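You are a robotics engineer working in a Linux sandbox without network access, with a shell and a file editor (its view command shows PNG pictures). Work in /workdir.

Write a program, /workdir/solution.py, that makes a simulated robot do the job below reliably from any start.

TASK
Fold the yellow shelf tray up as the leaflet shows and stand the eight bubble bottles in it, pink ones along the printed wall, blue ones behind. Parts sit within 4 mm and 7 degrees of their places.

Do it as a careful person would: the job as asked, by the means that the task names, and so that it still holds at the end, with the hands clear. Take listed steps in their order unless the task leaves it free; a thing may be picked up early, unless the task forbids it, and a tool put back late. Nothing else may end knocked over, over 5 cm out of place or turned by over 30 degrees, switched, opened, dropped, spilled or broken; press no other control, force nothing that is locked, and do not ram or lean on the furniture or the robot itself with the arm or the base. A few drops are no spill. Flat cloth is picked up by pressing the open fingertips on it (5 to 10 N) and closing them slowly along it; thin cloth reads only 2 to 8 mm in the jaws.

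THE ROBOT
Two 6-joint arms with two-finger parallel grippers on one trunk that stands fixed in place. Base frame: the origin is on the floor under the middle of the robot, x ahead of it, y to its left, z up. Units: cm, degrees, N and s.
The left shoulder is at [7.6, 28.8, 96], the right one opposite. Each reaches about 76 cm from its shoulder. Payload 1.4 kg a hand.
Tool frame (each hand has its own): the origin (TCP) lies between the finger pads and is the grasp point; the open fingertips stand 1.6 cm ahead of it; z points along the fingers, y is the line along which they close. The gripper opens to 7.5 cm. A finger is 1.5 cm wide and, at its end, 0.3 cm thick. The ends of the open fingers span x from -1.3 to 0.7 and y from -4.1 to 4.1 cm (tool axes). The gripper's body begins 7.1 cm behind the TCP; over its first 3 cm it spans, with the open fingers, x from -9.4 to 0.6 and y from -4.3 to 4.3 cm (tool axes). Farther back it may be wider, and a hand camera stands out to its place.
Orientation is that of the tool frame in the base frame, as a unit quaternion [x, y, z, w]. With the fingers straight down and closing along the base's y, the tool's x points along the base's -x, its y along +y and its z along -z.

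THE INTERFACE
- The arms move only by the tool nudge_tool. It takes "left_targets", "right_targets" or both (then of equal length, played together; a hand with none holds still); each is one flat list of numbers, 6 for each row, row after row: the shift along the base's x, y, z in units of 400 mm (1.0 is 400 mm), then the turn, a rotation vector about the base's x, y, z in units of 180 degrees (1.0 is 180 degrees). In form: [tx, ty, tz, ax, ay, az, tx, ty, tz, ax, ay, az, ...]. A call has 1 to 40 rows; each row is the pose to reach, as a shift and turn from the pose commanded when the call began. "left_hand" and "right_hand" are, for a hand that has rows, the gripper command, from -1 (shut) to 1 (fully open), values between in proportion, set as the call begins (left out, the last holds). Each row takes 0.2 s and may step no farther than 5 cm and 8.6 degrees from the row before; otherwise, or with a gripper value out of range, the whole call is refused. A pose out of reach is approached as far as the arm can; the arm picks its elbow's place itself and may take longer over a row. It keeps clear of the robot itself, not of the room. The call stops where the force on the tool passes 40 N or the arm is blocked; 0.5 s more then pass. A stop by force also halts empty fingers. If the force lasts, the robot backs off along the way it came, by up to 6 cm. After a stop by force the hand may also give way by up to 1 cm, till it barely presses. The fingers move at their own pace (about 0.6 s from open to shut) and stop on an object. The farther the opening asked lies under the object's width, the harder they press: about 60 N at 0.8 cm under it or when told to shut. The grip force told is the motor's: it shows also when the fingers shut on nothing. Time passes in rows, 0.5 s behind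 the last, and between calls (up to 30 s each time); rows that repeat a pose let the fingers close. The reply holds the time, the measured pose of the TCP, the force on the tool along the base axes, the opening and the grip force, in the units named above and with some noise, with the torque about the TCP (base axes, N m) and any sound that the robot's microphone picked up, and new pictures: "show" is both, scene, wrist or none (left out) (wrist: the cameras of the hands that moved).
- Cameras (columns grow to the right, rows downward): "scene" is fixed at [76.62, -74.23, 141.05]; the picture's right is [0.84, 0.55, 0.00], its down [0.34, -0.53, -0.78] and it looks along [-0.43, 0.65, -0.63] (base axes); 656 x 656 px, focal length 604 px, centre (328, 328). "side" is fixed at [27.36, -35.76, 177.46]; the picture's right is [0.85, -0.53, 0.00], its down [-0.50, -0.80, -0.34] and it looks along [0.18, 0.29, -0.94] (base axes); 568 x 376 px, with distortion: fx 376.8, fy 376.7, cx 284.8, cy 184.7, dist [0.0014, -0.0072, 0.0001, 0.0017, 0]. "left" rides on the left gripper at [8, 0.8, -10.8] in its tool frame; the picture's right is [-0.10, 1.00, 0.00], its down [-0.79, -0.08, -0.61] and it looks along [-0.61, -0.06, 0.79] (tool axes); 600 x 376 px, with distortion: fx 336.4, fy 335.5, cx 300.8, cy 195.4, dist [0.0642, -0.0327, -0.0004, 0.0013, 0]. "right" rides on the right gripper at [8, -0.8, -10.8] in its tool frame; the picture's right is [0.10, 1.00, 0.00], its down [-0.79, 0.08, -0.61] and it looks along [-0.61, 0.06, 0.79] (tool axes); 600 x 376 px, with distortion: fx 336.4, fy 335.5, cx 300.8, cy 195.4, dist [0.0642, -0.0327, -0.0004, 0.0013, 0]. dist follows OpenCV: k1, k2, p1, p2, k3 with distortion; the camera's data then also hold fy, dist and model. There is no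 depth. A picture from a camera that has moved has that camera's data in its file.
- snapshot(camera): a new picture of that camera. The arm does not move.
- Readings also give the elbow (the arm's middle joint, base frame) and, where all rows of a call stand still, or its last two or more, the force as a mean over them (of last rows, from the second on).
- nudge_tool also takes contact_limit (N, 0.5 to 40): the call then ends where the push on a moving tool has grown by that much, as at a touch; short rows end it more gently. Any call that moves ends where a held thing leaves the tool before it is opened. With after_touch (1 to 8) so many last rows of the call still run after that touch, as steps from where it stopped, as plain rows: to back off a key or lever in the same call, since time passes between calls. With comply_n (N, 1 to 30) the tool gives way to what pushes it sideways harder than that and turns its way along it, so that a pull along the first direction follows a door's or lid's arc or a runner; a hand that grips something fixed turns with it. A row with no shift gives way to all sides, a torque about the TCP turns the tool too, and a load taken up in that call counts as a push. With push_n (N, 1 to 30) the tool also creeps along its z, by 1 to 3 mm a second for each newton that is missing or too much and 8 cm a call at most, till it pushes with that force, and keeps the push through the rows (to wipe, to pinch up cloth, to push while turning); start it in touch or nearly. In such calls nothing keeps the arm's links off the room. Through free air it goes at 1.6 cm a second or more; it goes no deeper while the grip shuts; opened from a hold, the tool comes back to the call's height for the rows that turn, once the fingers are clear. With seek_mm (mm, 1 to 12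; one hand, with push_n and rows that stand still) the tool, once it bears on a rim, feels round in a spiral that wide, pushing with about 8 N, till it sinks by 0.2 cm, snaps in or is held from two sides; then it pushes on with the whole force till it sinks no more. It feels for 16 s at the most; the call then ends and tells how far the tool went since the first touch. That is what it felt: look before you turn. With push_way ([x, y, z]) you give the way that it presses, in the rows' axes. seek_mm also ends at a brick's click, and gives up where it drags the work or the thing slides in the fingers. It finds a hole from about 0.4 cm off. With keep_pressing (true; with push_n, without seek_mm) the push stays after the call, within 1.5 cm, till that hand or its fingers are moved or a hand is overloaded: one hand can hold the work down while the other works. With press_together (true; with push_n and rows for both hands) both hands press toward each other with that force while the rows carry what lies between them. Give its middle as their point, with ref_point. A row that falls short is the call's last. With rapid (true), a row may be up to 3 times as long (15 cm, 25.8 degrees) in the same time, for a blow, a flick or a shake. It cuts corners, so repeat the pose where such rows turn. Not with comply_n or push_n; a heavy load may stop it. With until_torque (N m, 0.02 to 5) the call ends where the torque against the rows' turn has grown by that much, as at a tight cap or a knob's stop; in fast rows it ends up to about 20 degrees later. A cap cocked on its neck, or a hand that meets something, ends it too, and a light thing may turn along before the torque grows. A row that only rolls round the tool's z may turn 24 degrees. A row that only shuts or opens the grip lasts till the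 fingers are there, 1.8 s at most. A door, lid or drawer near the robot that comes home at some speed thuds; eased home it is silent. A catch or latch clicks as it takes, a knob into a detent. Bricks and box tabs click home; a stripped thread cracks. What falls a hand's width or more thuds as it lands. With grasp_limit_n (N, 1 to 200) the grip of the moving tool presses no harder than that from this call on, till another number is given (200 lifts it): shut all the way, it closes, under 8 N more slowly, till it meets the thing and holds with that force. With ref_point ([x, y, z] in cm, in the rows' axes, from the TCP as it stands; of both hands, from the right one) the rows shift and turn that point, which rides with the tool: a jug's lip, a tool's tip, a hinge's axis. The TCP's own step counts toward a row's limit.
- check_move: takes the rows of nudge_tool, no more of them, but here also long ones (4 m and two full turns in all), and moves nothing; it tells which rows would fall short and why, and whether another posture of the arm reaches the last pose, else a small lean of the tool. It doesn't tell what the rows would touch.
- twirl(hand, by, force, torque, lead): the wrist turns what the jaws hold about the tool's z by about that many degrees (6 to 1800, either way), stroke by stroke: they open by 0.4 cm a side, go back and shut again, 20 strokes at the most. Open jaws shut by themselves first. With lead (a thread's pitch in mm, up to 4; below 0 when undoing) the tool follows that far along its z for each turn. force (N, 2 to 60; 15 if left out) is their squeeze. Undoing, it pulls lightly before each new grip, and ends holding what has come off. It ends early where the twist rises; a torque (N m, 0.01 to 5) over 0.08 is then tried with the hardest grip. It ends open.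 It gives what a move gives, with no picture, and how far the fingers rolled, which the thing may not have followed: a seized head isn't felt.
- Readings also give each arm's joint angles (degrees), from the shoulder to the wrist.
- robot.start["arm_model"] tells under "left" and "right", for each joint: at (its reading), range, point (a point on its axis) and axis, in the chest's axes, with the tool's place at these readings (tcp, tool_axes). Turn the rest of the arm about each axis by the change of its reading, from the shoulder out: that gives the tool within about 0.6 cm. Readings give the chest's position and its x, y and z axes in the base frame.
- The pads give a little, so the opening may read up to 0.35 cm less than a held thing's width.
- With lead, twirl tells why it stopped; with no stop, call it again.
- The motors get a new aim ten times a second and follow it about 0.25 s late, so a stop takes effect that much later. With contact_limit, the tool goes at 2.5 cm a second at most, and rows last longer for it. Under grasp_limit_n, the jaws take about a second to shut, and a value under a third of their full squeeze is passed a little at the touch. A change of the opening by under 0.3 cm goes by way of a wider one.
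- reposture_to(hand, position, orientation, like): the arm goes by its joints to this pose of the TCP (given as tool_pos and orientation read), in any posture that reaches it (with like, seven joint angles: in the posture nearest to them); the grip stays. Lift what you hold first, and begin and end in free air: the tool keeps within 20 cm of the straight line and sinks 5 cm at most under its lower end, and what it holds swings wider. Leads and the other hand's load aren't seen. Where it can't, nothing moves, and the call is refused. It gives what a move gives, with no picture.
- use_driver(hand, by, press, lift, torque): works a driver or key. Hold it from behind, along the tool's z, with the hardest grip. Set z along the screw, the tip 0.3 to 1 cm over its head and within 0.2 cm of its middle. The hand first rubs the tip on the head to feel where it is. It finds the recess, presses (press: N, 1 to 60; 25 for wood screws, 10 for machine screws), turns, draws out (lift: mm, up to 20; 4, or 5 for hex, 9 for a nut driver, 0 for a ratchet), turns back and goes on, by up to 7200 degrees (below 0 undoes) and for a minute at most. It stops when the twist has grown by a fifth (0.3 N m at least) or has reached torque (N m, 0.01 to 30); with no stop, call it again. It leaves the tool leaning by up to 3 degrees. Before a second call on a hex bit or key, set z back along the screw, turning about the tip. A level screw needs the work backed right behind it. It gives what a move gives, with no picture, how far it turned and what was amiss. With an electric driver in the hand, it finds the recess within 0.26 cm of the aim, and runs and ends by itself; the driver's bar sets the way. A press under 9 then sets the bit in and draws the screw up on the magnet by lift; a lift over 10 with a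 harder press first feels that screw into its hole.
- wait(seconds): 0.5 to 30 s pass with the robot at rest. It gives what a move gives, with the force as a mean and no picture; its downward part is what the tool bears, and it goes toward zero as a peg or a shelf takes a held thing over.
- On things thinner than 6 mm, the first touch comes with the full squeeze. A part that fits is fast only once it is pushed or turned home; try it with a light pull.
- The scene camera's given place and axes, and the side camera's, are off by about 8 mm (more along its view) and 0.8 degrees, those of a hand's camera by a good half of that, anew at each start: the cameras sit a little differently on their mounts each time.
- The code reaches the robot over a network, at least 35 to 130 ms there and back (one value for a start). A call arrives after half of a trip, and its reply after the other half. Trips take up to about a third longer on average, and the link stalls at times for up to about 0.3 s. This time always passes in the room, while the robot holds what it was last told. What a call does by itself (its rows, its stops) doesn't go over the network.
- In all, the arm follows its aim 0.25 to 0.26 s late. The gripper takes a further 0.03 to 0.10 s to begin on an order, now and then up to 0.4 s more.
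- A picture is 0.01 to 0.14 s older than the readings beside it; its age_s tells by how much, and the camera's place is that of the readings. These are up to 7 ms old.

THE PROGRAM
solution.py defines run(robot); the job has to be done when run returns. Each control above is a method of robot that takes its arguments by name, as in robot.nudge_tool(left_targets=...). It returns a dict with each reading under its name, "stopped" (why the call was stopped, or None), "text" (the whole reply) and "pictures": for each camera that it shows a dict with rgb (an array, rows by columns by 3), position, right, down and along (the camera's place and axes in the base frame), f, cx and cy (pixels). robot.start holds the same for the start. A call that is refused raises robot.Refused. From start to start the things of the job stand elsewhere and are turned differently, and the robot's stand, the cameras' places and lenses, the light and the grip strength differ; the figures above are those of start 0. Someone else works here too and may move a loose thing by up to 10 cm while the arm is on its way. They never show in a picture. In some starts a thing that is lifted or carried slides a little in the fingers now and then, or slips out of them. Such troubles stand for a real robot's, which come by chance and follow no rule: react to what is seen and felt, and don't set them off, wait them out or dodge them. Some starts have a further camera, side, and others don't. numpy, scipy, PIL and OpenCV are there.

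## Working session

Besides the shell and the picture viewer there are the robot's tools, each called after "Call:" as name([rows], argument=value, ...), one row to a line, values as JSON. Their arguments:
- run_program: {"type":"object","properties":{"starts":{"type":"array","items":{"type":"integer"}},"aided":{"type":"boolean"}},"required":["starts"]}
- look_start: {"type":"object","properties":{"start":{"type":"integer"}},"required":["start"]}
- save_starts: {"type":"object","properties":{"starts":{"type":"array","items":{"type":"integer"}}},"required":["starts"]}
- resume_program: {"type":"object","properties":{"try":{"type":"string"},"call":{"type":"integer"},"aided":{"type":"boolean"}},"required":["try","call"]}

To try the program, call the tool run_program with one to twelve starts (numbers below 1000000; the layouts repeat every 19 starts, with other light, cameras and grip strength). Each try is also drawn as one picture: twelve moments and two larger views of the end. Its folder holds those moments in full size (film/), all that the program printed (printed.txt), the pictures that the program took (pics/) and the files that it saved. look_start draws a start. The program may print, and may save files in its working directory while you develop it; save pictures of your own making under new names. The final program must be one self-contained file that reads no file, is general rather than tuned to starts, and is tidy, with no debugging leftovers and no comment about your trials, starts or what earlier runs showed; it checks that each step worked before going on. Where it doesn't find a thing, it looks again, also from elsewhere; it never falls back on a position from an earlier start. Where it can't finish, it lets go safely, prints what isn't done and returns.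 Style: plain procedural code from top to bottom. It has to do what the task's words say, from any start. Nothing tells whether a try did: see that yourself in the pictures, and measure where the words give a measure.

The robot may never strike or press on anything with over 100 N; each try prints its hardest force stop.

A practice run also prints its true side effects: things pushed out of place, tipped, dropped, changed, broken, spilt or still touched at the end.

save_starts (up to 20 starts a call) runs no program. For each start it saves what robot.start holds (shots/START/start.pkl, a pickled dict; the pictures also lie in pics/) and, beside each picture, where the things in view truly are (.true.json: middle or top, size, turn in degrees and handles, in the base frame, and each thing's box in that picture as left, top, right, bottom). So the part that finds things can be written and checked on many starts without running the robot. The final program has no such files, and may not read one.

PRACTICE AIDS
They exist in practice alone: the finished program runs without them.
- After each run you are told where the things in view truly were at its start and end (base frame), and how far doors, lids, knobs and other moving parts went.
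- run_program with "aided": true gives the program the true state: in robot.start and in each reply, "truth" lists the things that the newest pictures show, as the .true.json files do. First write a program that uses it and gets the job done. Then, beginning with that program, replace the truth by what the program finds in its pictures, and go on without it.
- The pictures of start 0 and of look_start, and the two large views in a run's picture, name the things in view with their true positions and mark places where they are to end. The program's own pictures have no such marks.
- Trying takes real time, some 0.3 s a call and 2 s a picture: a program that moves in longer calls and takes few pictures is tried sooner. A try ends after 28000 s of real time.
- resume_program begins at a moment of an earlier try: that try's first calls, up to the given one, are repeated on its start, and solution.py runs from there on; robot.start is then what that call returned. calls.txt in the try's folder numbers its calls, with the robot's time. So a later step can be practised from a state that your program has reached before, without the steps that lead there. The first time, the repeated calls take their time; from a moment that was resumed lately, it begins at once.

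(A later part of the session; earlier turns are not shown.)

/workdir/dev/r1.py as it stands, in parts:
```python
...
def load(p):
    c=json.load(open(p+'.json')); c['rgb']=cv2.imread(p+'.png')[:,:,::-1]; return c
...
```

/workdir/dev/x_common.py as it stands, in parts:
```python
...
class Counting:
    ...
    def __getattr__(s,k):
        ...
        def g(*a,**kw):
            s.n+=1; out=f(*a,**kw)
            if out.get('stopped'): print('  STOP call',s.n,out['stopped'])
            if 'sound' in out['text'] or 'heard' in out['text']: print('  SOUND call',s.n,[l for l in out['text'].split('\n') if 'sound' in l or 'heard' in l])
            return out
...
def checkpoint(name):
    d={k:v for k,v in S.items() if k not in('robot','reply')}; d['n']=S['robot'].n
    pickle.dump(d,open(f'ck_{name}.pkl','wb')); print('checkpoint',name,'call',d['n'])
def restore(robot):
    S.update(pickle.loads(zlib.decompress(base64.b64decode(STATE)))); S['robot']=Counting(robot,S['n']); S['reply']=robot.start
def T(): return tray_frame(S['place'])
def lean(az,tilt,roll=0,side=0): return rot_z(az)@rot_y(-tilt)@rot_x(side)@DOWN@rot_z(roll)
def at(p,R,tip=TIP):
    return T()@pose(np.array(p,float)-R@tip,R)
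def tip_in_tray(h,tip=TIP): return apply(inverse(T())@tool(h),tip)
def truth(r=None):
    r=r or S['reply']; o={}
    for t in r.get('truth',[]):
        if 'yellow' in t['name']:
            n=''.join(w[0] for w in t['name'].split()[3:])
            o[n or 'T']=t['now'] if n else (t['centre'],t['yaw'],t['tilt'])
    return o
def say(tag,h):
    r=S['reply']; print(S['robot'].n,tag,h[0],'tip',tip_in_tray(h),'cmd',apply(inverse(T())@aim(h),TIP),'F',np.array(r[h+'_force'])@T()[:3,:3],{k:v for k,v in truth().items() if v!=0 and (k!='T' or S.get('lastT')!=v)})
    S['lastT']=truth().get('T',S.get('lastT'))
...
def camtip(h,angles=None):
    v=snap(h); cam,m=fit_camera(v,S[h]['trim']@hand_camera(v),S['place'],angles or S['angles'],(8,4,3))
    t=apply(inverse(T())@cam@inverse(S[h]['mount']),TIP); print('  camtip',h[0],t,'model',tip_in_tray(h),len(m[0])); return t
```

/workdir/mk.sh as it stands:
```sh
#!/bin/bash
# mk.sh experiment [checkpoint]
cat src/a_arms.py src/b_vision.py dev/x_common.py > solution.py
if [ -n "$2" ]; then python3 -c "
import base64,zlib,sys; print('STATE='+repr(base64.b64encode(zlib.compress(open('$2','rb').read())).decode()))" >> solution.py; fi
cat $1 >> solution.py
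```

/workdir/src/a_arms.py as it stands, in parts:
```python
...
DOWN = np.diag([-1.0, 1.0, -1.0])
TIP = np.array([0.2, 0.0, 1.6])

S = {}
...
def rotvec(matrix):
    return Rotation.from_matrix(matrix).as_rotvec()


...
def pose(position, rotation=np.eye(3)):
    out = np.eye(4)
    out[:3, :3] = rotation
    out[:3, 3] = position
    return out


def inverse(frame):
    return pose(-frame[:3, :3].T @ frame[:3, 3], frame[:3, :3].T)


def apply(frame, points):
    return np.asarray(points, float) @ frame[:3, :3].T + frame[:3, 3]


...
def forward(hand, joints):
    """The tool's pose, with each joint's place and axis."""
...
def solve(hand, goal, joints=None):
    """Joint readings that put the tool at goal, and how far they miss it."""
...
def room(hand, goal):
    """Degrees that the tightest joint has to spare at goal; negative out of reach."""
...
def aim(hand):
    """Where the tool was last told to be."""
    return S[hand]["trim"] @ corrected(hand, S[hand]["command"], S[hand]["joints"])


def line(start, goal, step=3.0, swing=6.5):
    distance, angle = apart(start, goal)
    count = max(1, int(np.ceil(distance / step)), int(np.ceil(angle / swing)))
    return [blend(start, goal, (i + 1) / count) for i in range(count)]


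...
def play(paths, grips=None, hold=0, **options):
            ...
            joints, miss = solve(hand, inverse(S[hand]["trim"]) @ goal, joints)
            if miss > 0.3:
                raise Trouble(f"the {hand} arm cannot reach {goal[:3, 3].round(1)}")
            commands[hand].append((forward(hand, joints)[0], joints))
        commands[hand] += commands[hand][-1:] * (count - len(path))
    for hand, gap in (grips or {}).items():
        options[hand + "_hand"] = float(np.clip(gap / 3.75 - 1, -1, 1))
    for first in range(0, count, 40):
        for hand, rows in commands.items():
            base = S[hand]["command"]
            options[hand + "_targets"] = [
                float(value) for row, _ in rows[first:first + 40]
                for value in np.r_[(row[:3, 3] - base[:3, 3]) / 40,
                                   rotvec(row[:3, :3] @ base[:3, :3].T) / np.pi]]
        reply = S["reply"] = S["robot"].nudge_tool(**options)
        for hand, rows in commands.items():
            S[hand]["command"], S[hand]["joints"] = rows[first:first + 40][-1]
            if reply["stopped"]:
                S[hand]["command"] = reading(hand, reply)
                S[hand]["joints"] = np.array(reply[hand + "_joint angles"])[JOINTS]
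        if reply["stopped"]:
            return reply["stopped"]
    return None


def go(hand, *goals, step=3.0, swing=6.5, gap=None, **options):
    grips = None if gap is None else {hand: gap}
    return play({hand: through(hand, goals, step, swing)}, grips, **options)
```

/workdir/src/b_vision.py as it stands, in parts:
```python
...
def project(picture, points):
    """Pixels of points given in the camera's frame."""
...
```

```bash
cd /workdir; cat >> dev/x_common.py <<'EOF'
def check(h,*goals):
    base=S[h]['command']; rows=[]; j=S[h]['joints']
    for g in goals:
        j,miss=solve(h,g,j); row=forward(h,j)[0]
        rows+=[float(v) for v in np.r_[(row[:3,3]-base[:3,3])/40,rotvec(row[:3,:3]@base[:3,:3].T)/np.pi]]
    return S['robot'].check_move(**{h+'_targets':rows})
EOF
cat > dev/e3.py <<'EOF'
def run(robot):
    restore(robot)
    h='right'; R=lean(0,35)
    r=check(h,at((-11.5,-5,14),R),at((-11.5,-5,1.5),R)); print(list(r)); print(r['text'])
    for az,t in ((0,20),(0,10),(45,35),(45,20),(70,30)):
        R=lean(az,t); print(az,t,room(h,at((-11.5,-5,1.5),R)),check(h,at((-11.5,-5,14),R),at((-11.5,-5,1.5),R))['text'][:400])
    R=lean(0,35)
    go(h,at((-11.5,-5,14),R),at((-11.5,-5,1.5),R),gap=0,hold=1); print(S['reply']['text'][-900:])
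EOF
./mk.sh dev/e3.py runs/005_start12/ck_held.pkl; sed -n 18,36p runs/005_start12/calls.txt | tr '\n' ';'
```

```text
18 29.1 s nudge_tool;19 31.6 s nudge_tool;20 36.3 s nudge_tool;21 37.0 s nudge_tool;22 38.3 s nudge_tool;23 39.4 s nudge_tool;24 40.6 s nudge_tool;25 41.8 s nudge_tool;26 42.9 s nudge_tool;27 44.1 s nudge_tool;28 44.8 s nudge_tool;29 48.5 s nudge_tool;30 49.2 s nudge_tool;31 50.4 s nudge_tool;32 51.6 s nudge_tool;33 52.8 s nudge_tool;34 53.9 s nudge_tool;35 54.7 s nudge_tool;
```

Call:
resume_program(try="005_start12", call=28, aided=true)

```text
start 12: the program ran to its end; ended at 49 s after 7 calls; force stops 0; side effects: shelf tray is still touched; picture: runs/006_start12/film.png
truly, at the start (base frame, cm): yellow shelf tray middle [41.3, 5.9, 74.1], turned -96.0 degrees; small bubble bottle middle [30.9, 36.8, 79.9], turned -14.0 degrees; small bubble bottle middle [32.9, -22.4, 79.9], turned -9.0 degrees; small bubble bottle middle [32.3, 43.9, 79.9], turned 5.0 degrees; small bubble bottle middle [36.4, -37.4, 79.9], turned 78.0 degrees; small bubble bottle middle [43.8, -26.0, 79.9], turned 88.0 degrees; small bubble bottle middle [38.5, 32.4, 79.9], turned 24.0 degrees; small bubble bottle middle [57.7, -31.5, 79.9], turned -5.0 degrees; small bubble bottle middle [56.7, 45.2, 79.9], turned 160.0 degrees; yellow shelf tray left front ear middle [35.0, 19.3, 74.1], turned to -0.0 degrees (shut 90.0, open 0.0); yellow shelf tray right front ear middle [32.2, -5.7, 74.1], turned to 0.0 degrees (shut 90.0, open 0.0); yellow shelf tray right inner wall middle [39.2, -12.5, 74.1], turned to -0.0 degrees (shut 90.0, open 0.0); yellow shelf tray right wall top middle [39.5, -9.8, 74.1], turned to -0.0 degrees (shut 90.0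, open 0.0); yellow shelf tray left outer wall middle [42.8, 18.9, 74.1], turned to 0.0 degrees (shut 90.0, open 0.0); yellow shelf tray left wall top middle [43.1, 21.6, 74.1], turned to -0.0 degrees (shut 90.0, open 0.0); yellow shelf tray right outer wall middle [39.8, -7.0, 74.1], turned to 0.0 degrees (shut 90.0, open 0.0)
truly, at the end (base frame, cm): yellow shelf tray middle [41.3, 5.9, 74.1], turned -96.0 degrees; small bubble bottle middle [30.9, 36.8, 79.9], turned -14.0 degrees; small bubble bottle middle [32.9, -22.4, 79.9], turned -9.0 degrees; small bubble bottle middle [32.3, 43.9, 79.9], turned 5.0 degrees; small bubble bottle middle [36.4, -37.4, 79.9], turned 78.0 degrees; small bubble bottle middle [43.8, -26.0, 79.9], turned 88.0 degrees; small bubble bottle middle [38.5, 32.4, 79.9], turned 24.0 degrees; small bubble bottle middle [57.7, -31.5, 79.9], turned -5.0 degrees; small bubble bottle middle [56.7, 45.2, 79.9], turned 160.0 degrees; yellow shelf tray front wall middle [33.5, 6.8, 74.1], turned to 0.0 degrees (shut 90.0, open 0.0); yellow shelf tray back wall middle [49.2, 5.0, 74.1], turned to 0.0 degrees (shut 90.0, open 0.0); yellow shelf tray left outer wall middle [42.8, 18.8, 74.1], turned to 0.0 degrees (shut 90.0, open 0.0); yellow shelf tray left front ear middle [35.0, 19.3, 74.1], turned to 0.0 degrees (shut 90.0, open 0.0); yellow shelf tray left back ear middle [50.5, 17.5, 74.1], turned to 0.0 degrees (shut 90.0, open 0.0); yellow shelf tray left wall top middle [43.1, 21.6, 74.2], turned to -0.0 degrees (shut 90.0, open 0.0); yellow shelf tray left inner wall middle [43.4, 24.3, 74.2], turned to -0.0 degrees (shut 90.0, open 0.0)
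truly, parts that move: yellow shelf tray left front ear turns from 90 (shut) to 0 (open) degrees: -0 at the start, -0 to -0 on the way, 0 at the end; yellow shelf tray right front ear turns from 90 (shut) to 0 (open) degrees: 0 at the start, 0 to 0 on the way, 0 at the end; yellow shelf tray right inner wall turns from 90 (shut) to 0 (open) degrees: -0 at the start, -0 to -0 on the way, -0 at the end; yellow shelf tray right wall top turns from 90 (shut) to 0 (open) degrees: -0 at the start, -0 to -0 on the way, -0 at the end; yellow shelf tray left outer wall turns from 90 (shut) to 0 (open) degrees: 0 at the start, 0 to 0 on the way, 0 at the end; yellow shelf tray left wall top turns from 90 (shut) to 0 (open) degrees: -0 at the start, -0 to -0 on the way, -0 at the end; yellow shelf tray right outer wall turns from 90 (shut) to 0 (open) degrees: 0 at the start, 0 to 0 on the way, 0 at the end; yellow shelf tray left inner wall turns from 90 (shut) to 0 (open) degrees: -0 at the start, -0 to -0 on the way, -0 at the end
['stopped', 'text', 'right hand would fall short', 'truth', 'pictures']
right hand would fall short: row 2 (row 2: the arm would meet the other arm; short by 12.6 cm and 0.0 degrees; no clear posture reaches the last pose from here; it does with the tool turned by [20.0, 19.0, 11.0] degrees about the base axes)
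0 20 56.27420026472982 right hand would fall short: row 2 (row 2: the arm would meet the other arm; short by 11.7 cm and 0.0 degrees; no clear posture reaches the last pose from here; it does with the tool turned by [22.0, 19.0, 6.0] degrees about the base axes)
0 10 48.31095996998108 right hand would fall short: row 2 (row 2: the arm would meet the other arm; short by 11.7 cm and 0.0 degrees; no clear posture reaches the last pose from here; it does with the tool turned by [12.0, 9.0, 1.0] degrees about the base axes)
45 35 47.622200235805806 every row is in reach
45 20 65.70083222511293 right hand would fall short: row 1, 2 (row 1: the arm would meet the other arm; short by 1.2 cm and 1.0 degrees; no clear posture reaches the last pose from here; it does with the tool turned by [11.0, 9.0, 5.0] degrees about the base axes)
70 30 52.93987007477236 every row is in reach
k: 48.8
left_tool_pos: [40.9, 8.64, 75.84]
left_orientation: [0.245, 0.942, -0.083, 0.212]
left_force: [-8.1, 4.9, 30.0]
left_torque: [0.17, 0.17, 0.03]
left_finger_gap: 0.0
left_grasp_force: 44.5
left_joint angles: [30.3, 34.6, 0.0, 116.0, 3.1, 87.4, 1.6]
left_elbow: [20.7, 21.39, 117.7]
right_tool_pos: [28.99, 1.58, 88.91]
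right_orientation: [0.045, 0.955, -0.033, 0.292]
right_force: [-0.3, -1.2, -0.1]
right_torque: [-0.02, 0.03, 0.01]
right_finger_gap: 0.0
right_grasp_force: 43.5
right_joint angles: [62.0, 21.4, 0.0, 101.4, 44.7, 122.0, 63.7]
right_elbow: [11.48, -19.72, 120.59]
right hand out of reach, approached as far as the arm can: row 15 (row 15: the arm would meet the other arm; short by 1.8 cm and 0.0 degrees)
right joints allow a turn about the tool's z of: [50.0, -30.0]
chest position: [-0.06, 0.02, 96.0]
chest axes: [[1.0, 0.0, 0.0006], [0.0, 1.0, 0.0], [-0.0006, 0.0, 1.0]]
```

```bash
cd /workdir; python3 - <<'EOF'
s=open('src/a_arms.py').read()
s=s.replace('''        for hand, rows in commands.items():
            S[hand]["command"], S[hand]["joints"] = rows[first:first + 40][-1]
            if reply["stopped"]:
''','''        stopped = reply["stopped"] or next(
            (text for text in reply["text"].splitlines() if "out of reach" in text), None)
        for hand, rows in commands.items():
            S[hand]["command"], S[hand]["joints"] = rows[first:first + 40][-1]
            if stopped:
''').replace('''        if reply["stopped"]:
            return reply["stopped"]''','''        if stopped:
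            return stopped''')
s=s.replace("TIP = np.array([0.2, 0.0, 1.6])","TIP = np.array([0.6, 0.0, 1.6])")
open('src/a_arms.py','w').write(s)
s=open('dev/x_common.py').read()
s=s.replace("            if 'sound'","            if 'out of reach' in out['text']: print('  SHORT call',s.n,[l for l in out['text'].split('\\n') if 'out of reach' in l])\n            if 'sound'")
open('dev/x_common.py','w').write(s)
EOF
cat > dev/e3.py <<'EOF'
def run(robot):
    restore(robot)
    go('left',pose((0,0,.7))@aim('left')); say('ease','left')
    h='right'; R=lean(90,30)
    go(h,at((-11.2,-6,14),R),at((-11.2,-6,1.5),R),gap=0,hold=1); say('above',h); camtip(h)
    for z in (.4,0,-.2):
        go(h,at((-11.2,-6,z),R),step=.4,hold=1); say('press',h)
    for x in (-10.6,-10.2,-9.8):
        go(h,at((x,-6,-.15),R),step=.4,hold=1); say('push',h)
    camtip(h)
    for a in (5,10,20,30,45,60,75,90,105,120):
        r=4.4; x=-5.44-r*np.cos(np.radians(a)); z=r*np.sin(np.radians(a))
        go(h,at((x,-6,z),R),step=.4,hold=1,**({'show':'both'} if a in(10,45,90) else {})); say(f'a{a}',h)
    go(h,at((-9,-6,6),R),at((-11,-6,8),R),step=1,hold=3,show='both'); say('off',h)
    for i in range(3):
        S['reply']=S['robot'].wait(seconds=5); say('wait',h)
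EOF
./mk.sh dev/e3.py runs/005_start12/ck_held.pkl
```

```text
(no output)
```

Call:
resume_program(try="005_start12", call=28, aided=true)

```text
start 12: the program ran to its end; ended at 91 s after 24 calls; force stops 0; side effects: shelf tray is still touched; picture: runs/007_start12/film.png
truly, at the start (base frame, cm): yellow shelf tray middle [41.3, 5.9, 74.1], turned -96.0 degrees; small bubble bottle middle [30.9, 36.8, 79.9], turned -14.0 degrees; small bubble bottle middle [32.9, -22.4, 79.9], turned -9.0 degrees; small bubble bottle middle [32.3, 43.9, 79.9], turned 5.0 degrees; small bubble bottle middle [36.4, -37.4, 79.9], turned 78.0 degrees; small bubble bottle middle [43.8, -26.0, 79.9], turned 88.0 degrees; small bubble bottle middle [38.5, 32.4, 79.9], turned 24.0 degrees; small bubble bottle middle [57.7, -31.5, 79.9], turned -5.0 degrees; small bubble bottle middle [56.7, 45.2, 79.9], turned 160.0 degrees; yellow shelf tray left front ear middle [35.0, 19.3, 74.1], turned to -0.0 degrees (shut 90.0, open 0.0); yellow shelf tray right front ear middle [32.2, -5.7, 74.1], turned to 0.0 degrees (shut 90.0, open 0.0); yellow shelf tray right inner wall middle [39.2, -12.5, 74.1], turned to -0.0 degrees (shut 90.0, open 0.0); yellow shelf tray right wall top middle [39.5, -9.8, 74.1], turned to -0.0 degrees (shut 90.0, open 0.0); yellow shelf tray left outer wall middle [42.8, 18.9, 74.1], turned to 0.0 degrees (shut 90.0, open 0.0); yellow shelf tray left wall top middle [43.1, 21.6, 74.1], turned to -0.0 degrees (shut 90.0, open 0.0); yellow shelf tray right outer wall middle [39.8, -7.0, 74.1], turned to 0.0 degrees (shut 90.0, open 0.0)
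truly, at the end (base frame, cm): yellow shelf tray middle [41.4, 5.9, 74.1], turned -96.0 degrees; small bubble bottle middle [30.9, 36.8, 79.9], turned -14.0 degrees; small bubble bottle middle [32.9, -22.4, 79.9], turned -9.0 degrees; small bubble bottle middle [32.3, 43.9, 79.9], turned 5.0 degrees; small bubble bottle middle [36.4, -37.4, 79.9], turned 78.0 degrees; small bubble bottle middle [43.8, -26.0, 79.9], turned 88.0 degrees; small bubble bottle middle [38.5, 32.4, 79.9], turned 24.0 degrees; small bubble bottle middle [57.7, -31.5, 79.9], turned -5.0 degrees; small bubble bottle middle [56.7, 45.2, 79.9], turned 160.0 degrees; yellow shelf tray front wall middle [33.6, 6.7, 74.2], turned to 1.4 degrees (shut 90.0, open 0.0); yellow shelf tray back wall middle [49.3, 5.0, 74.1], turned to 0.0 degrees (shut 90.0, open 0.0); yellow shelf tray left outer wall middle [42.9, 18.8, 74.1], turned to 0.0 degrees (shut 90.0, open 0.0); yellow shelf tray right front ear middle [32.3, -5.7, 74.2], turned to 0.0 degrees (shut 90.0, open 0.0); yellow shelf tray left front ear middle [35.1, 19.2, 74.2], turned to 0.0 degrees (shut 90.0, open 0.0); yellow shelf tray left back ear middle [50.6, 17.5, 74.2], turned to 0.0 degrees (shut 90.0, open 0.0); yellow shelf tray left wall top middle [43.2, 21.5, 74.2], turned to -0.0 degrees (shut 90.0, open 0.0)
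truly, parts that move: yellow shelf tray left front ear turns from 90 (shut) to 0 (open) degrees: -0 at the start, -0 to -0 on the way, 0 at the end; yellow shelf tray right front ear turns from 90 (shut) to 0 (open) degrees: 0 at the start, 0 to 0 on the way, 0 at the end; yellow shelf tray right inner wall turns from 90 (shut) to 0 (open) degrees: -0 at the start, -0 to -0 on the way, -0 at the end; yellow shelf tray right wall top turns from 90 (shut) to 0 (open) degrees: -0 at the start, -0 to -0 on the way, -0 at the end; yellow shelf tray left outer wall turns from 90 (shut) to 0 (open) degrees: 0 at the start, 0 to 0 on the way, 0 at the end; yellow shelf tray left wall top turns from 90 (shut) to 0 (open) degrees: -0 at the start, -0 to -0 on the way, -0 at the end; yellow shelf tray right outer wall turns from 90 (shut) to 0 (open) degrees: 0 at the start, 0 to 0 on the way, 0 at the end; yellow shelf tray front wall turns from 90 (shut) to 0 (open) degrees: 0 at the start, 0 to 1.4 on the way, 1.4 at the end
29 ease l tip [-0.61  3.07 -0.06] cmd [-0.34  3.15 -0.67] F [-6.09  3.19 21.9 ] {}
30 above r tip [-11.37  -6.32   1.47] cmd [-11.2  -6.    1.5] F [1.59 0.14 0.6 ] {}
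  camtip r [-11.03  -6.42   1.69] model [-11.28  -6.22   1.5 ] 72
32 press r tip [-11.26  -6.18   0.36] cmd [-11.2  -6.    0.4] F [-0.08 -0.21  0.8 ] {}
33 press r tip [-11.27  -6.15   0.05] cmd [-11.2  -6.    0. ] F [-0.46 -0.44  0.  ] {}
34 press r tip [-11.24  -6.17  -0.04] cmd [-11.2  -6.   -0.2] F [0.29 0.13 1.2 ] {}
35 push r tip [-10.68  -6.13  -0.06] cmd [-10.6   -6.    -0.15] F [-1.85 -1.86  0.9 ] {}
36 push r tip [-10.62  -6.11  -0.09] cmd [-10.2   -6.    -0.15] F [-2.65 -1.93 -0.1 ] {}
37 push r tip [-10.59  -6.12  -0.13] cmd [-9.8  -6.   -0.15] F [-3.16 -2.98  4.  ] {}
  camtip r [-10.53  -6.18   0.  ] model [-10.59  -6.12  -0.13] 48
39 a5 r tip [-10.54  -6.07   0.05] cmd [-9.82 -6.    0.38] F [-1.9  -0.06 -0.9 ] {'T': ([41.4, 5.9, 74.1], -96.0, 0), 'fw': 0.5}
40 a10 r tip [-10.11  -6.07   0.48] cmd [-9.77 -6.    0.76] F [ 0.21 -0.08 -0.7 ] {'fw': 1.4}
41 a20 r tip [-9.74 -5.92  1.33] cmd [-9.58 -6.    1.51] F [-0.02  0.2  -1.7 ] {'fw': 1.4}
42 a30 r tip [-9.42 -5.92  2.03] cmd [-9.25 -6.    2.2 ] F [-0.22  0.28 -2.  ] {'fw': 1.4}
43 a45 r tip [-8.56 -6.02  2.89] cmd [-8.55 -6.    3.11] F [-0.91  0.12 -1.8 ] {'fw': 1.4}
44 a60 r tip [-7.56 -6.04  3.61] cmd [-7.64 -6.    3.81] F [-0.49 -0.14 -1.4 ] {'fw': 1.4}
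45 a75 r tip [-6.46 -5.92  4.34] cmd [-6.58 -6.    4.25] F [-1.7  -1.25  0.9 ] {'fw': 1.4}
46 a90 r tip [-5.39 -5.92  4.5 ] cmd [-5.44 -6.    4.4 ] F [-1.54 -0.73  0.4 ] {'fw': 1.4}
47 a105 r tip [-4.16 -5.99  4.38] cmd [-4.3  -6.    4.25] F [-1.12 -1.    0.9 ] {'fw': 1.4}
48 a120 r tip [-3.1  -5.94  3.88] cmd [-3.24 -6.    3.81] F [-1.88 -1.47  0.6 ] {'fw': 1.4}
49 off r tip [-10.85  -5.85   7.8 ] cmd [-11.  -6.   8.] F [ 1.92  1.07 -0.9 ] {'fw': 1.4}
50 wait r tip [-10.88  -5.87   7.8 ] cmd [-11.  -6.   8.] F [ 0.99  1.39 -0.4 ] {'fw': 1.4}
51 wait r tip [-10.9   -5.87   7.81] cmd [-11.  -6.   8.] F [ 0.53  0.85 -0.2 ] {'fw': 1.4}
52 wait r tip [-10.9   -5.88   7.83] cmd [-11.  -6.   8.] F [ 1.   -0.01 -0.7 ] {'fw': 1.4}
```

```bash
cd /workdir; cat > dev/e3.py <<'EOF'
def run(robot):
    restore(robot)
    go('left',pose((0,0,.7))@aim('left')); say('ease','left')
    h='right'; R=lean(90,30)
    go(h,at((-11.2,-6,14),R),at((-11.2,-6,1.5),R),gap=0,hold=1)
    go(h,at((-11.2,-6,-.2),R),step=.4,hold=1); say('press',h)
    for x in (-9.8,-9.2,-8.6):
        go(h,at((x,-6,-.15),R),step=.4,hold=1); say('push',h)
    for z in (.1,.3,.5,.7,1.,1.4,2):
        go(h,at((-8.6,-6,z),R),step=.2,hold=1,**({'show':'both'} if z in(.7,) else {})); say('lift',h)
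    for a in (45,60,75,90,105,120):
        r=4.; x=-5.44-r*np.cos(np.radians(a)); z=r*np.sin(np.radians(a))
        go(h,at((x,-6,z),R),step=.4,hold=1,**({'show':'both'} if a in(45,90) else {})); say(f'a{a}',h)
    go(h,at((-9,-6,6),R),at((-11,-6,8),R),step=1,hold=3,show='both'); say('off',h)
    for i in range(2):
        S['reply']=S['robot'].wait(seconds=10); say('wait',h)
EOF
./mk.sh dev/e3.py runs/005_start12/ck_held.pkl
```

```text
(no output)
```

Call:
resume_program(try="005_start12", call=28, aided=true)

```text
start 12: the program ran to its end; ended at 97 s after 22 calls; force stops 0; side effects: shelf tray is still touched; picture: runs/008_start12/film.png
truly, at the start (base frame, cm): yellow shelf tray middle [41.3, 5.9, 74.1], turned -96.0 degrees; small bubble bottle middle [30.9, 36.8, 79.9], turned -14.0 degrees; small bubble bottle middle [32.9, -22.4, 79.9], turned -9.0 degrees; small bubble bottle middle [32.3, 43.9, 79.9], turned 5.0 degrees; small bubble bottle middle [36.4, -37.4, 79.9], turned 78.0 degrees; small bubble bottle middle [43.8, -26.0, 79.9], turned 88.0 degrees; small bubble bottle middle [38.5, 32.4, 79.9], turned 24.0 degrees; small bubble bottle middle [57.7, -31.5, 79.9], turned -5.0 degrees; small bubble bottle middle [56.7, 45.2, 79.9], turned 160.0 degrees; yellow shelf tray left front ear middle [35.0, 19.3, 74.1], turned to -0.0 degrees (shut 90.0, open 0.0); yellow shelf tray right front ear middle [32.2, -5.7, 74.1], turned to 0.0 degrees (shut 90.0, open 0.0); yellow shelf tray right inner wall middle [39.2, -12.5, 74.1], turned to -0.0 degrees (shut 90.0, open 0.0); yellow shelf tray right wall top middle [39.5, -9.8, 74.1], turned to -0.0 degrees (shut 90.0, open 0.0); yellow shelf tray left outer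 wall middle [42.8, 18.9, 74.1], turned to 0.0 degrees (shut 90.0, open 0.0); yellow shelf tray left wall top middle [43.1, 21.6, 74.1], turned to -0.0 degrees (shut 90.0, open 0.0); yellow shelf tray right outer wall middle [39.8, -7.0, 74.1], turned to 0.0 degrees (shut 90.0, open 0.0)
truly, at the end (base frame, cm): yellow shelf tray middle [42.0, 5.8, 74.1], turned -95.0 degrees; small bubble bottle middle [30.9, 36.8, 79.9], turned -14.0 degrees; small bubble bottle middle [32.9, -22.4, 79.9], turned -9.0 degrees; small bubble bottle middle [32.3, 43.9, 79.9], turned 5.0 degrees; small bubble bottle middle [36.4, -37.4, 79.9], turned 78.0 degrees; small bubble bottle middle [43.8, -26.0, 79.9], turned 88.0 degrees; small bubble bottle middle [38.5, 32.4, 79.9], turned 24.0 degrees; small bubble bottle middle [57.7, -31.5, 79.9], turned -5.0 degrees; small bubble bottle middle [56.7, 45.2, 79.9], turned 160.0 degrees; yellow shelf tray front wall middle [34.1, 6.4, 74.2], turned to 0.1 degrees (shut 90.0, open 0.0); yellow shelf tray back wall middle [49.9, 5.1, 74.1], turned to 0.0 degrees (shut 90.0, open 0.0); yellow shelf tray left outer wall middle [43.1, 18.7, 74.2], turned to 0.0 degrees (shut 90.0, open 0.0); yellow shelf tray left front ear middle [35.3, 18.9, 74.2], turned to 0.0 degrees (shut 90.0, open 0.0); yellow shelf tray right front ear middle [33.1, -6.1, 74.2], turned to 0.0 degrees (shut 90.0, open 0.0); yellow shelf tray left back ear middle [50.8, 17.6, 74.2], turned to 0.0 degrees (shut 90.0, open 0.0); yellow shelf tray left wall top middle [43.3, 21.5, 74.2], turned to -0.0 degrees (shut 90.0, open 0.0)
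truly, parts that move: yellow shelf tray left front ear turns from 90 (shut) to 0 (open) degrees: -0 at the start, -0 to -0 on the way, 0 at the end; yellow shelf tray right front ear turns from 90 (shut) to 0 (open) degrees: 0 at the start, 0 to 0 on the way, 0 at the end; yellow shelf tray right inner wall turns from 90 (shut) to 0 (open) degrees: -0 at the start, -0 to -0 on the way, -0 at the end; yellow shelf tray right wall top turns from 90 (shut) to 0 (open) degrees: -0 at the start, -0 to -0 on the way, -0 at the end; yellow shelf tray left outer wall turns from 90 (shut) to 0 (open) degrees: 0 at the start, 0 to 0 on the way, 0 at the end; yellow shelf tray left wall top turns from 90 (shut) to 0 (open) degrees: -0 at the start, -0 to -0 on the way, -0 at the end; yellow shelf tray right outer wall turns from 90 (shut) to 0 (open) degrees: 0 at the start, 0 to 0 on the way, 0 at the end; yellow shelf tray front wall turns from 90 (shut) to 0 (open) degrees: 0 at the start, 0 to 0.1 on the way, 0.1 at the end
29 ease l tip [-0.61  3.07 -0.06] cmd [-0.34  3.15 -0.67] F [-6.09  3.19 21.9 ] {}
31 press r tip [-11.28  -6.16  -0.13] cmd [-11.2  -6.   -0.2] F [ 0.46 -0.66  0.8 ] {}
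32 push r tip [-10.57  -6.15  -0.16] cmd [-9.8  -6.   -0.15] F [-3.28 -1.58  1.  ] {}
33 push r tip [-10.39  -6.18  -0.12] cmd [-9.2  -6.   -0.15] F [-5.26 -0.65  2.7 ] {'T': ([41.4, 5.9, 74.1], -96.0, 0)}
34 push r tip [-10.1   -6.27  -0.14] cmd [-8.6  -6.   -0.15] F [-5.4  -1.46  3.9 ] {'T': ([41.7, 5.9, 74.1], -96.0, 0)}
35 lift r tip [-9.95 -6.28 -0.07] cmd [-8.6 -6.   0.1] F [-4.09 -0.25  0.  ] {'T': ([41.8, 5.8, 74.1], -96.0, 0)}
36 lift r tip [-9.93 -6.27 -0.04] cmd [-8.6 -6.   0.3] F [-2.64 -0.83 -0.7 ] {'T': ([41.8, 5.8, 74.1], -95.0, 0)}
37 lift r tip [-9.78 -6.25  0.13] cmd [-8.6 -6.   0.5] F [-1.64  0.36 -1.1 ] {'T': ([41.9, 5.8, 74.1], -95.0, 0), 'fw': 0.1}
38 lift r tip [-9.11 -6.19  0.37] cmd [-8.6 -6.   0.7] F [-0.43  0.36 -1.7 ] {'fw': 0.1}
39 lift r tip [-8.81 -5.98  0.76] cmd [-8.6 -6.   1. ] F [ 0.86  0.48 -0.9 ] {'fw': 0.1}
40 lift r tip [-8.67 -5.85  1.22] cmd [-8.6 -6.   1.4] F [ 1.31 -0.09 -1.7 ] {'fw': 0.1}
41 lift r tip [-8.71 -5.9   1.88] cmd [-8.6 -6.   2. ] F [ 0.18  0.22 -1.4 ] {'fw': 0.1}
42 a45 r tip [-8.38 -5.9   2.7 ] cmd [-8.27 -6.    2.83] F [ 0.63  0.86 -1.1 ] {'fw': 0.1}
43 a60 r tip [-7.4  -6.    3.31] cmd [-7.44 -6.    3.46] F [-1.01  0.11 -1.7 ] {'fw': 0.1}
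44 a75 r tip [-6.31 -5.91  3.96] cmd [-6.48 -6.    3.86] F [-1.2  -1.21  0.9 ] {'fw': 0.1}
45 a90 r tip [-5.3  -5.9   4.12] cmd [-5.44 -6.    4.  ] F [-1.71 -1.15 -0.1 ] {'fw': 0.1}
46 a105 r tip [-4.25 -5.94  3.98] cmd [-4.41 -6.    3.86] F [-1.64 -0.74  0.4 ] {'fw': 0.1}
47 a120 r tip [-3.34 -5.89  3.56] cmd [-3.44 -6.    3.46] F [-1.72 -1.05  0.8 ] {'fw': 0.1}
48 off r tip [-10.9   -5.72   7.91] cmd [-11.  -6.   8.] F [ 2.16  1.79 -0.2 ] {'fw': 0.1}
49 wait r tip [-10.93  -5.76   7.96] cmd [-11.  -6.   8.] F [ 0.79  1.27 -0.8 ] {'T': ([42.0, 5.8, 74.1], -95.0, 0), 'fw': 0.1}
50 wait r tip [-10.93  -5.78   7.99] cmd [-11.  -6.   8.] F [ 0.53  0.85 -0.2 ] {'fw': 0.1}
```

```bash
cd /workdir; ls runs/008_start12/pics runs/007_start12/pics | grep png | tr '\n' ' '; cat > dev/mont.py <<'EOF'
import sys,cv2,numpy as np
# mont.py scale cols file[:x,y,w,h] ...
sc=float(sys.argv[1]); cols=int(sys.argv[2]); ims=[]
for a in sys.argv[3:]:
    f,*c=a.split(':'); im=cv2.imread(f)
    if c: x,y,w,h=map(int,c[0].split(',')); im=im[y:y+h,x:x+w]
    k=sc*(float(c[1]) if len(c)>1 else 1)
    im=cv2.resize((255*(im/255.)**.75).astype('u1'),None,fx=k,fy=k,interpolation=cv2.INTER_CUBIC if k>1 else cv2.INTER_AREA)
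    cv2.putText(im,f.split('/')[-1][:-4],(3,14),0,.5,(0,255,0),1); ims.append(im)
H=max(i.shape[0] for i in ims); W=max(i.shape[1] for i in ims)
ims=[np.pad(i,((0,H-i.shape[0]),(0,W-i.shape[1]),(0,0))) for i in ims]
while len(ims)%cols: ims.append(ims[0]*0)
cv2.imwrite('/workdir/pics/a.png',np.vstack([np.hstack(ims[i:i+cols]) for i in range(0,len(ims),cols)]))
EOF
P=runs/007_start12/pics; f=($(ls $P/*right.png)); s=($(ls $P/*scene.png)); python3 dev/mont.py 2 2 ${f[2]}:150,60,300,220 ${f[3]}:150,60,300,220 ${s[1]}:220,200,300,220 ${s[1]}:0,0,656,480:0.457
```

```text
037_left.png 041_right.png 049_right.png 051_right.png 051_scene.png 054_right.png 054_scene.png 057_right.png 057_scene.png 060_right.png 060_scene.png 037_left.png 049_right.png 049_scene.png 053_right.png 053_scene.png 056_right.png 056_scene.png 059_right.png 059_scene.png 
```

View /workdir/pics/a.png

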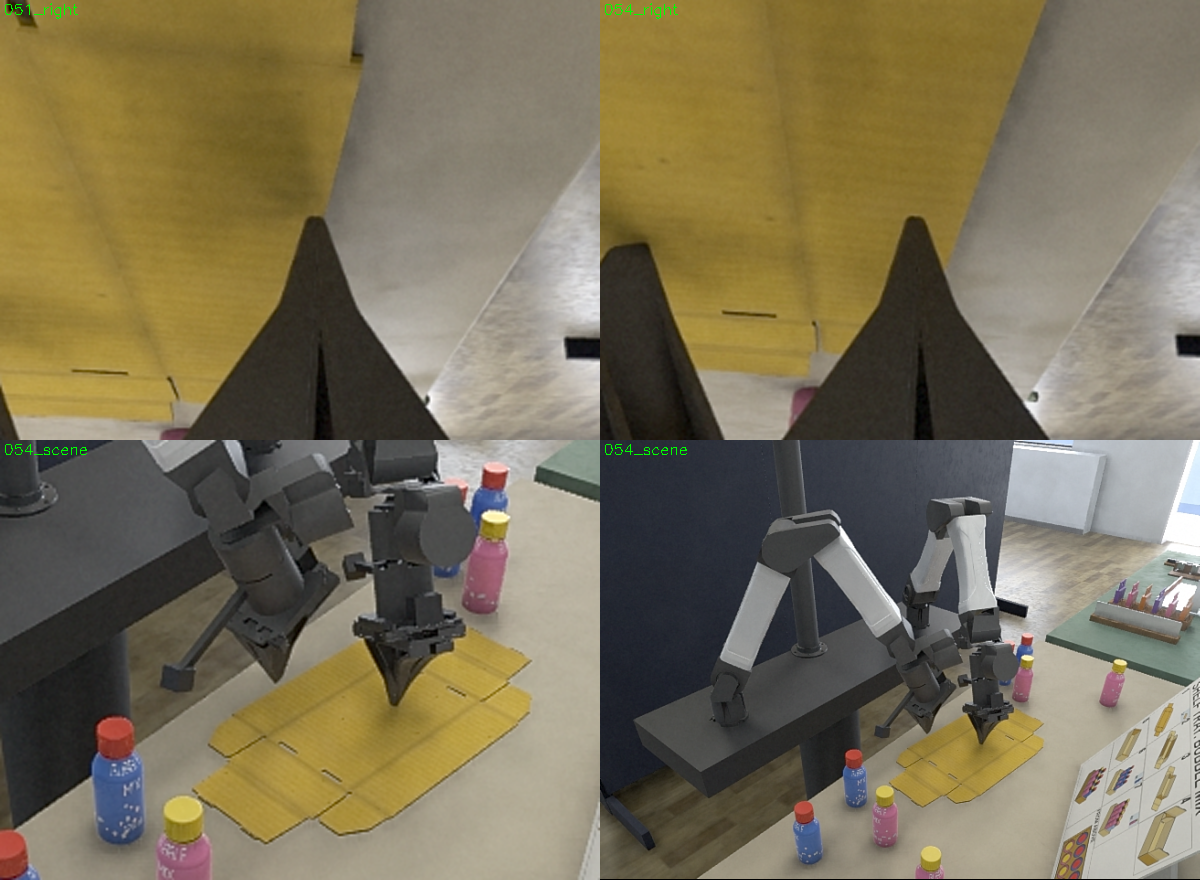

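```bash
cd /workdir; cat > dev/e3.py <<'EOF'
def run(robot):
    restore(robot)
    go('left',pose((0,0,.7))@aim('left'))
    h='right'; tip=np.array([.6,3.75,1.6])
    def st(tag): print(S['robot'].n,tag,tip_in_tray(h,tip),np.array(S['reply'][h+'_force'])@T()[:3,:3],truth().get('fw'),truth().get('T'))
    for tilt,side in ((20,-14),(20,-28),(5,-20),(20,-45)):
        R=lean(90,tilt,0,side); print(tilt,side)
        go(h,at((-11.4,-7,8),R,tip),at((-11.4,-7,1.5),R,tip),gap=7.5,hold=1)
        go(h,at((-11.4,-7,-.3),R,tip),step=.4,hold=1); st('press')
        go(h,at((-9.3,-7,-.3),R,tip),step=.3,hold=1); st('push')
        for z in (.2,.6,1.2):
            go(h,at((-9.3,-7,z),R,tip),step=.2,hold=1); st('lift')
        if truth().get('fw',0)>5: break
    else: return
    checkpoint('lifted')
    for a in (30,45,60,75,90):
        r=4.; x=-5.44-r*np.cos(np.radians(a)); z=r*np.sin(np.radians(a))
        go(h,at((x,-7,z),R,tip),step=.4,hold=1,**({'show':'both'} if a in(30,90) else {})); st(f'a{a}')
    go(h,at((-9,-7,4.5),R,tip),step=1,hold=3,show='both'); st('off')
    for i in range(2):
        S['reply']=S['robot'].wait(seconds=10); st('wait')
EOF
./mk.sh dev/e3.py runs/005_start12/ck_held.pkl
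```

```text
(no output)
```

Call:
resume_program(try="005_start12", call=28, aided=true)

```text
start 12: the program ran to its end; ended at 85 s after 25 calls; force stops 1, the hardest at 40 N; side effects: shelf tray is still touched; picture: runs/009_start12/film.png
truly, at the start (base frame, cm): yellow shelf tray middle [41.3, 5.9, 74.1], turned -96.0 degrees; small bubble bottle middle [30.9, 36.8, 79.9], turned -14.0 degrees; small bubble bottle middle [32.9, -22.4, 79.9], turned -9.0 degrees; small bubble bottle middle [32.3, 43.9, 79.9], turned 5.0 degrees; small bubble bottle middle [36.4, -37.4, 79.9], turned 78.0 degrees; small bubble bottle middle [43.8, -26.0, 79.9], turned 88.0 degrees; small bubble bottle middle [38.5, 32.4, 79.9], turned 24.0 degrees; small bubble bottle middle [57.7, -31.5, 79.9], turned -5.0 degrees; small bubble bottle middle [56.7, 45.2, 79.9], turned 160.0 degrees; yellow shelf tray left front ear middle [35.0, 19.3, 74.1], turned to -0.0 degrees (shut 90.0, open 0.0); yellow shelf tray right front ear middle [32.2, -5.7, 74.1], turned to 0.0 degrees (shut 90.0, open 0.0); yellow shelf tray right inner wall middle [39.2, -12.5, 74.1], turned to -0.0 degrees (shut 90.0, open 0.0); yellow shelf tray right wall top middle [39.5, -9.8, 74.1], turned to -0.0 degrees (shut 90.0, open 0.0); yellow shelf tray left outer wall middle [42.8, 18.9, 74.1], turned to 0.0 degrees (shut 90.0, open 0.0); yellow shelf tray left wall top middle [43.1, 21.6, 74.1], turned to -0.0 degrees (shut 90.0, open 0.0); yellow shelf tray right outer wall middle [39.8, -7.0, 74.1], turned to 0.0 degrees (shut 90.0, open 0.0)
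truly, at the end (base frame, cm): yellow shelf tray middle [42.1, 5.9, 74.1], turned -94.0 degrees; small bubble bottle middle [30.9, 36.8, 79.9], turned -14.0 degrees; small bubble bottle middle [32.9, -22.4, 79.9], turned -9.0 degrees; small bubble bottle middle [32.3, 43.9, 79.9], turned 5.0 degrees; small bubble bottle middle [36.4, -37.4, 79.9], turned 78.0 degrees; small bubble bottle middle [43.8, -26.0, 79.9], turned 88.0 degrees; small bubble bottle middle [38.5, 32.4, 79.9], turned 24.0 degrees; small bubble bottle middle [57.7, -31.5, 79.9], turned -5.0 degrees; small bubble bottle middle [56.7, 45.2, 79.9], turned 160.0 degrees; yellow shelf tray right front ear middle [33.5, -6.1, 74.2], turned to 0.0 degrees (shut 90.0, open 0.0); yellow shelf tray front wall middle [34.2, 6.4, 74.2], turned to 0.3 degrees (shut 90.0, open 0.0); yellow shelf tray back wall middle [50.0, 5.4, 74.2], turned to 0.0 degrees (shut 90.0, open 0.0); yellow shelf tray left outer wall middle [42.9, 18.9, 74.2], turned to 0.0 degrees (shut 90.0, open 0.0); yellow shelf tray right outer wall middle [41.3, -7.1, 74.2], turned to 0.0 degrees (shut 90.0, open 0.0); yellow shelf tray left front ear middle [35.1, 18.9, 74.2], turned to 0.0 degrees (shut 90.0, open 0.0); yellow shelf tray left wall top middle [43.1, 21.6, 74.2], turned to -0.0 degrees (shut 90.0, open 0.0)
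truly, parts that move: yellow shelf tray left front ear turns from 90 (shut) to 0 (open) degrees: -0 at the start, -0 to -0 on the way, 0 at the end; yellow shelf tray right front ear turns from 90 (shut) to 0 (open) degrees: 0 at the start, 0 to 0 on the way, 0 at the end; yellow shelf tray right inner wall turns from 90 (shut) to 0 (open) degrees: -0 at the start, -0 to -0 on the way, -0 at the end; yellow shelf tray right wall top turns from 90 (shut) to 0 (open) degrees: -0 at the start, -0 to -0 on the way, -0 at the end; yellow shelf tray left outer wall turns from 90 (shut) to 0 (open) degrees: 0 at the start, 0 to 0 on the way, 0 at the end; yellow shelf tray left wall top turns from 90 (shut) to 0 (open) degrees: -0 at the start, -0 to -0 on the way, -0 at the end; yellow shelf tray right outer wall turns from 90 (shut) to 0 (open) degrees: 0 at the start, 0 to 0 on the way, 0 at the end; yellow shelf tray front wall turns from 90 (shut) to 0 (open) degrees: 0 at the start, 0 to 0.3 on the way, 0.3 at the end
-9.44 -6.87  0.92] [-0.69 -0.16 -1.  ] 0.0 ([41.4, 5.9, 74.1], -96.0, 0)
20 -28
37 press [-11.57  -7.21  -0.09] [-4.02 -3.45 12.3 ] 0.0 ([41.4, 5.9, 74.1], -96.0, 0)
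38 push [-11.34  -7.29  -0.21] [-14.72  -6.27  28.7 ] 0.0 ([41.4, 5.9, 74.1], -96.0, 0)
39 lift [-11.31  -7.23  -0.09] [-10.37  -3.19  18.1 ] 0.0 ([41.4, 5.9, 74.1], -96.0, 0)
40 lift [-9.57 -7.12  0.43] [-0.87 -0.38  0.1 ] 0.0 ([41.4, 5.9, 74.1], -96.0, 0)
41 lift [-9.44 -6.82  1.06] [-0.38  0.87 -2.  ] 0.0 ([41.4, 5.9, 74.1], -96.0, 0)
5 -20
  SHORT call 42 ['right hand out of reach, approached as far as the arm can: row 2 (row 2: the arm would meet the other arm; short by 2.3 cm and 6.0 degrees)']
  SHORT call 43 ['right hand out of reach, approached as far as the arm can: row 2 (row 2: the arm would meet the other arm; short by 0.6 cm and 2.0 degrees)']
43 press [-10.07  -6.84   3.41] [ 0.31 -1.28  0.  ] 0.0 ([41.4, 5.9, 74.1], -96.0, 0)
  SHORT call 44 ['right hand out of reach, approached as far as the arm can: row 1 (row 1: the arm would meet the other arm; short by 0.3 cm and 1.0 degrees)']
44 push [-10.07  -6.83   3.41] [-0.61 -1.06  0.4 ] 0.0 ([41.4, 5.9, 74.1], -96.0, 0)
  SHORT call 45 ['right hand out of reach, approached as far as the arm can: row 2 (row 2: the arm would meet the other arm; short by 0.4 cm and 1.0 degrees)']
45 lift [-10.07  -6.83   3.42] [-1.19 -1.31 -0.5 ] 0.0 ([41.4, 5.9, 74.1], -96.0, 0)
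  SHORT call 46 ['right hand out of reach, approached as far as the arm can: row 2 (row 2: the arm would meet the other arm; short by 0.4 cm and 1.0 degrees)']
46 lift [-10.07  -6.82   3.42] [ 0.43 -1.57 -0.7 ] 0.0 ([41.4, 5.9, 74.1], -96.0, 0)
  SHORT call 47 ['right hand out of reach, approached as far as the arm can: row 2 (row 2: the arm would meet the other arm; short by 0.3 cm and 2.0 degrees)']
47 lift [-10.07  -6.81   3.42] [-1.38 -0.32  0.3 ] 0.0 ([41.4, 5.9, 74.1], -96.0, 0)
20 -45
49 press [-11.46  -7.5    0.04] [-8.74 -4.56 15.9 ] 0.0 ([41.5, 5.9, 74.1], -96.0, 0)
  STOP call 50 stopped in row 7 (right hand): the force on the tool passed its limit at 40 N (the readings are from after the stop); the commanded pose is now the measured one
50 push [-10.9   -7.14   0.09] [-5.28 -1.65  6.2 ] 0.0 ([41.5, 5.9, 74.1], -96.0, 0)
51 lift [-9.41 -7.44  0.08] [-2.63 -2.13  3.6 ] -0.0 ([42.1, 5.9, 74.2], -94.0, 0)
52 lift [-9.38 -7.35  0.19] [-0.87 -0.38 -0.6 ] -0.0 ([42.1, 5.9, 74.1], -94.0, 0)
53 lift [-9.27 -7.03  0.89] [ 0.56  0.55 -2.1 ] 0.3 ([42.1, 5.9, 74.1], -94.0, 0)
```

```bash
cd /workdir; head -8 runs/009_start12/printed.txt; cat > dev/t.py <<'EOF'
exec(open('src/a_arms.py').read()+open('src/b_vision.py').read())
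import pickle,json
S.update(pickle.load(open('runs/005_start12/ck_survey.pkl','rb')))
import glob
fs=sorted(glob.glob('runs/005_start12/pics/*_right.png'))[1:5]
c=json.load(open(fs[0][:-3]+'json')); im=np.max([cv2.imread(f) for f in fs],0)
out=[]
for y in (3.755,-3.755):
    s=130
    X,Z=np.meshgrid(np.arange(-3.5*s,1.5*s)/s,np.arange(-3*s,2*s)/s)
    uv=project(c,apply(inverse(S['right']['mount']),np.stack([X,X*0+y,Z],-1))).astype('f4')
    o=cv2.remap((255*(im/255.)**.6).astype('u1'),uv[...,0],uv[...,1],cv2.INTER_CUBIC)
    for i in range(-3,3):
        cv2.line(o,(int((i+3.5)*s),0),(int((i+3.5)*s),999),(255,0,0),1); cv2.line(o,(0,(i+3)*s),(999,(i+3)*s),(255,0,0),1)
        cv2.putText(o,str(i),(int((i+3.5)*s),15),0,.6,(0,0,255),2);cv2.putText(o,str(i),(0,(i+3)*s),0,.6,(0,0,255),2)
    out.append(o)
cv2.imwrite('pics/a.png',np.hstack(out))
EOF
python3 dev/t.py
```

```text
20 -14
31 press [-11.51  -7.27  -0.16] [-1.21 -2.31  6.2 ] 0.0 ([41.3, 5.9, 74.1], -96.0, 0)
32 push [-11.16  -7.29  -0.2 ] [-5.95 -2.01  7.1 ] 0.0 ([41.3, 5.9, 74.1], -96.0, 0)
33 lift [-10.3   -7.21  -0.04] [-1.65 -0.64 -0.3 ] 0.1 ([41.4, 5.9, 74.1], -96.0, 0)
34 lift [-9.77 -7.28  0.35] [-0.13  0.29 -1.4 ] 0.0 ([41.4, 5.9, 74.1], -96.0, 0)
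35 lift [-9.44 -6.87  0.92] [-0.69 -0.16 -1.  ] 0.0 ([41.4, 5.9, 74.1], -96.0, 0)
20 -28
37 press [-11.57  -7.21  -0.09] [-4.02 -3.45 12.3 ] 0.0 ([41.4, 5.9, 74.1], -96.0, 0)
```

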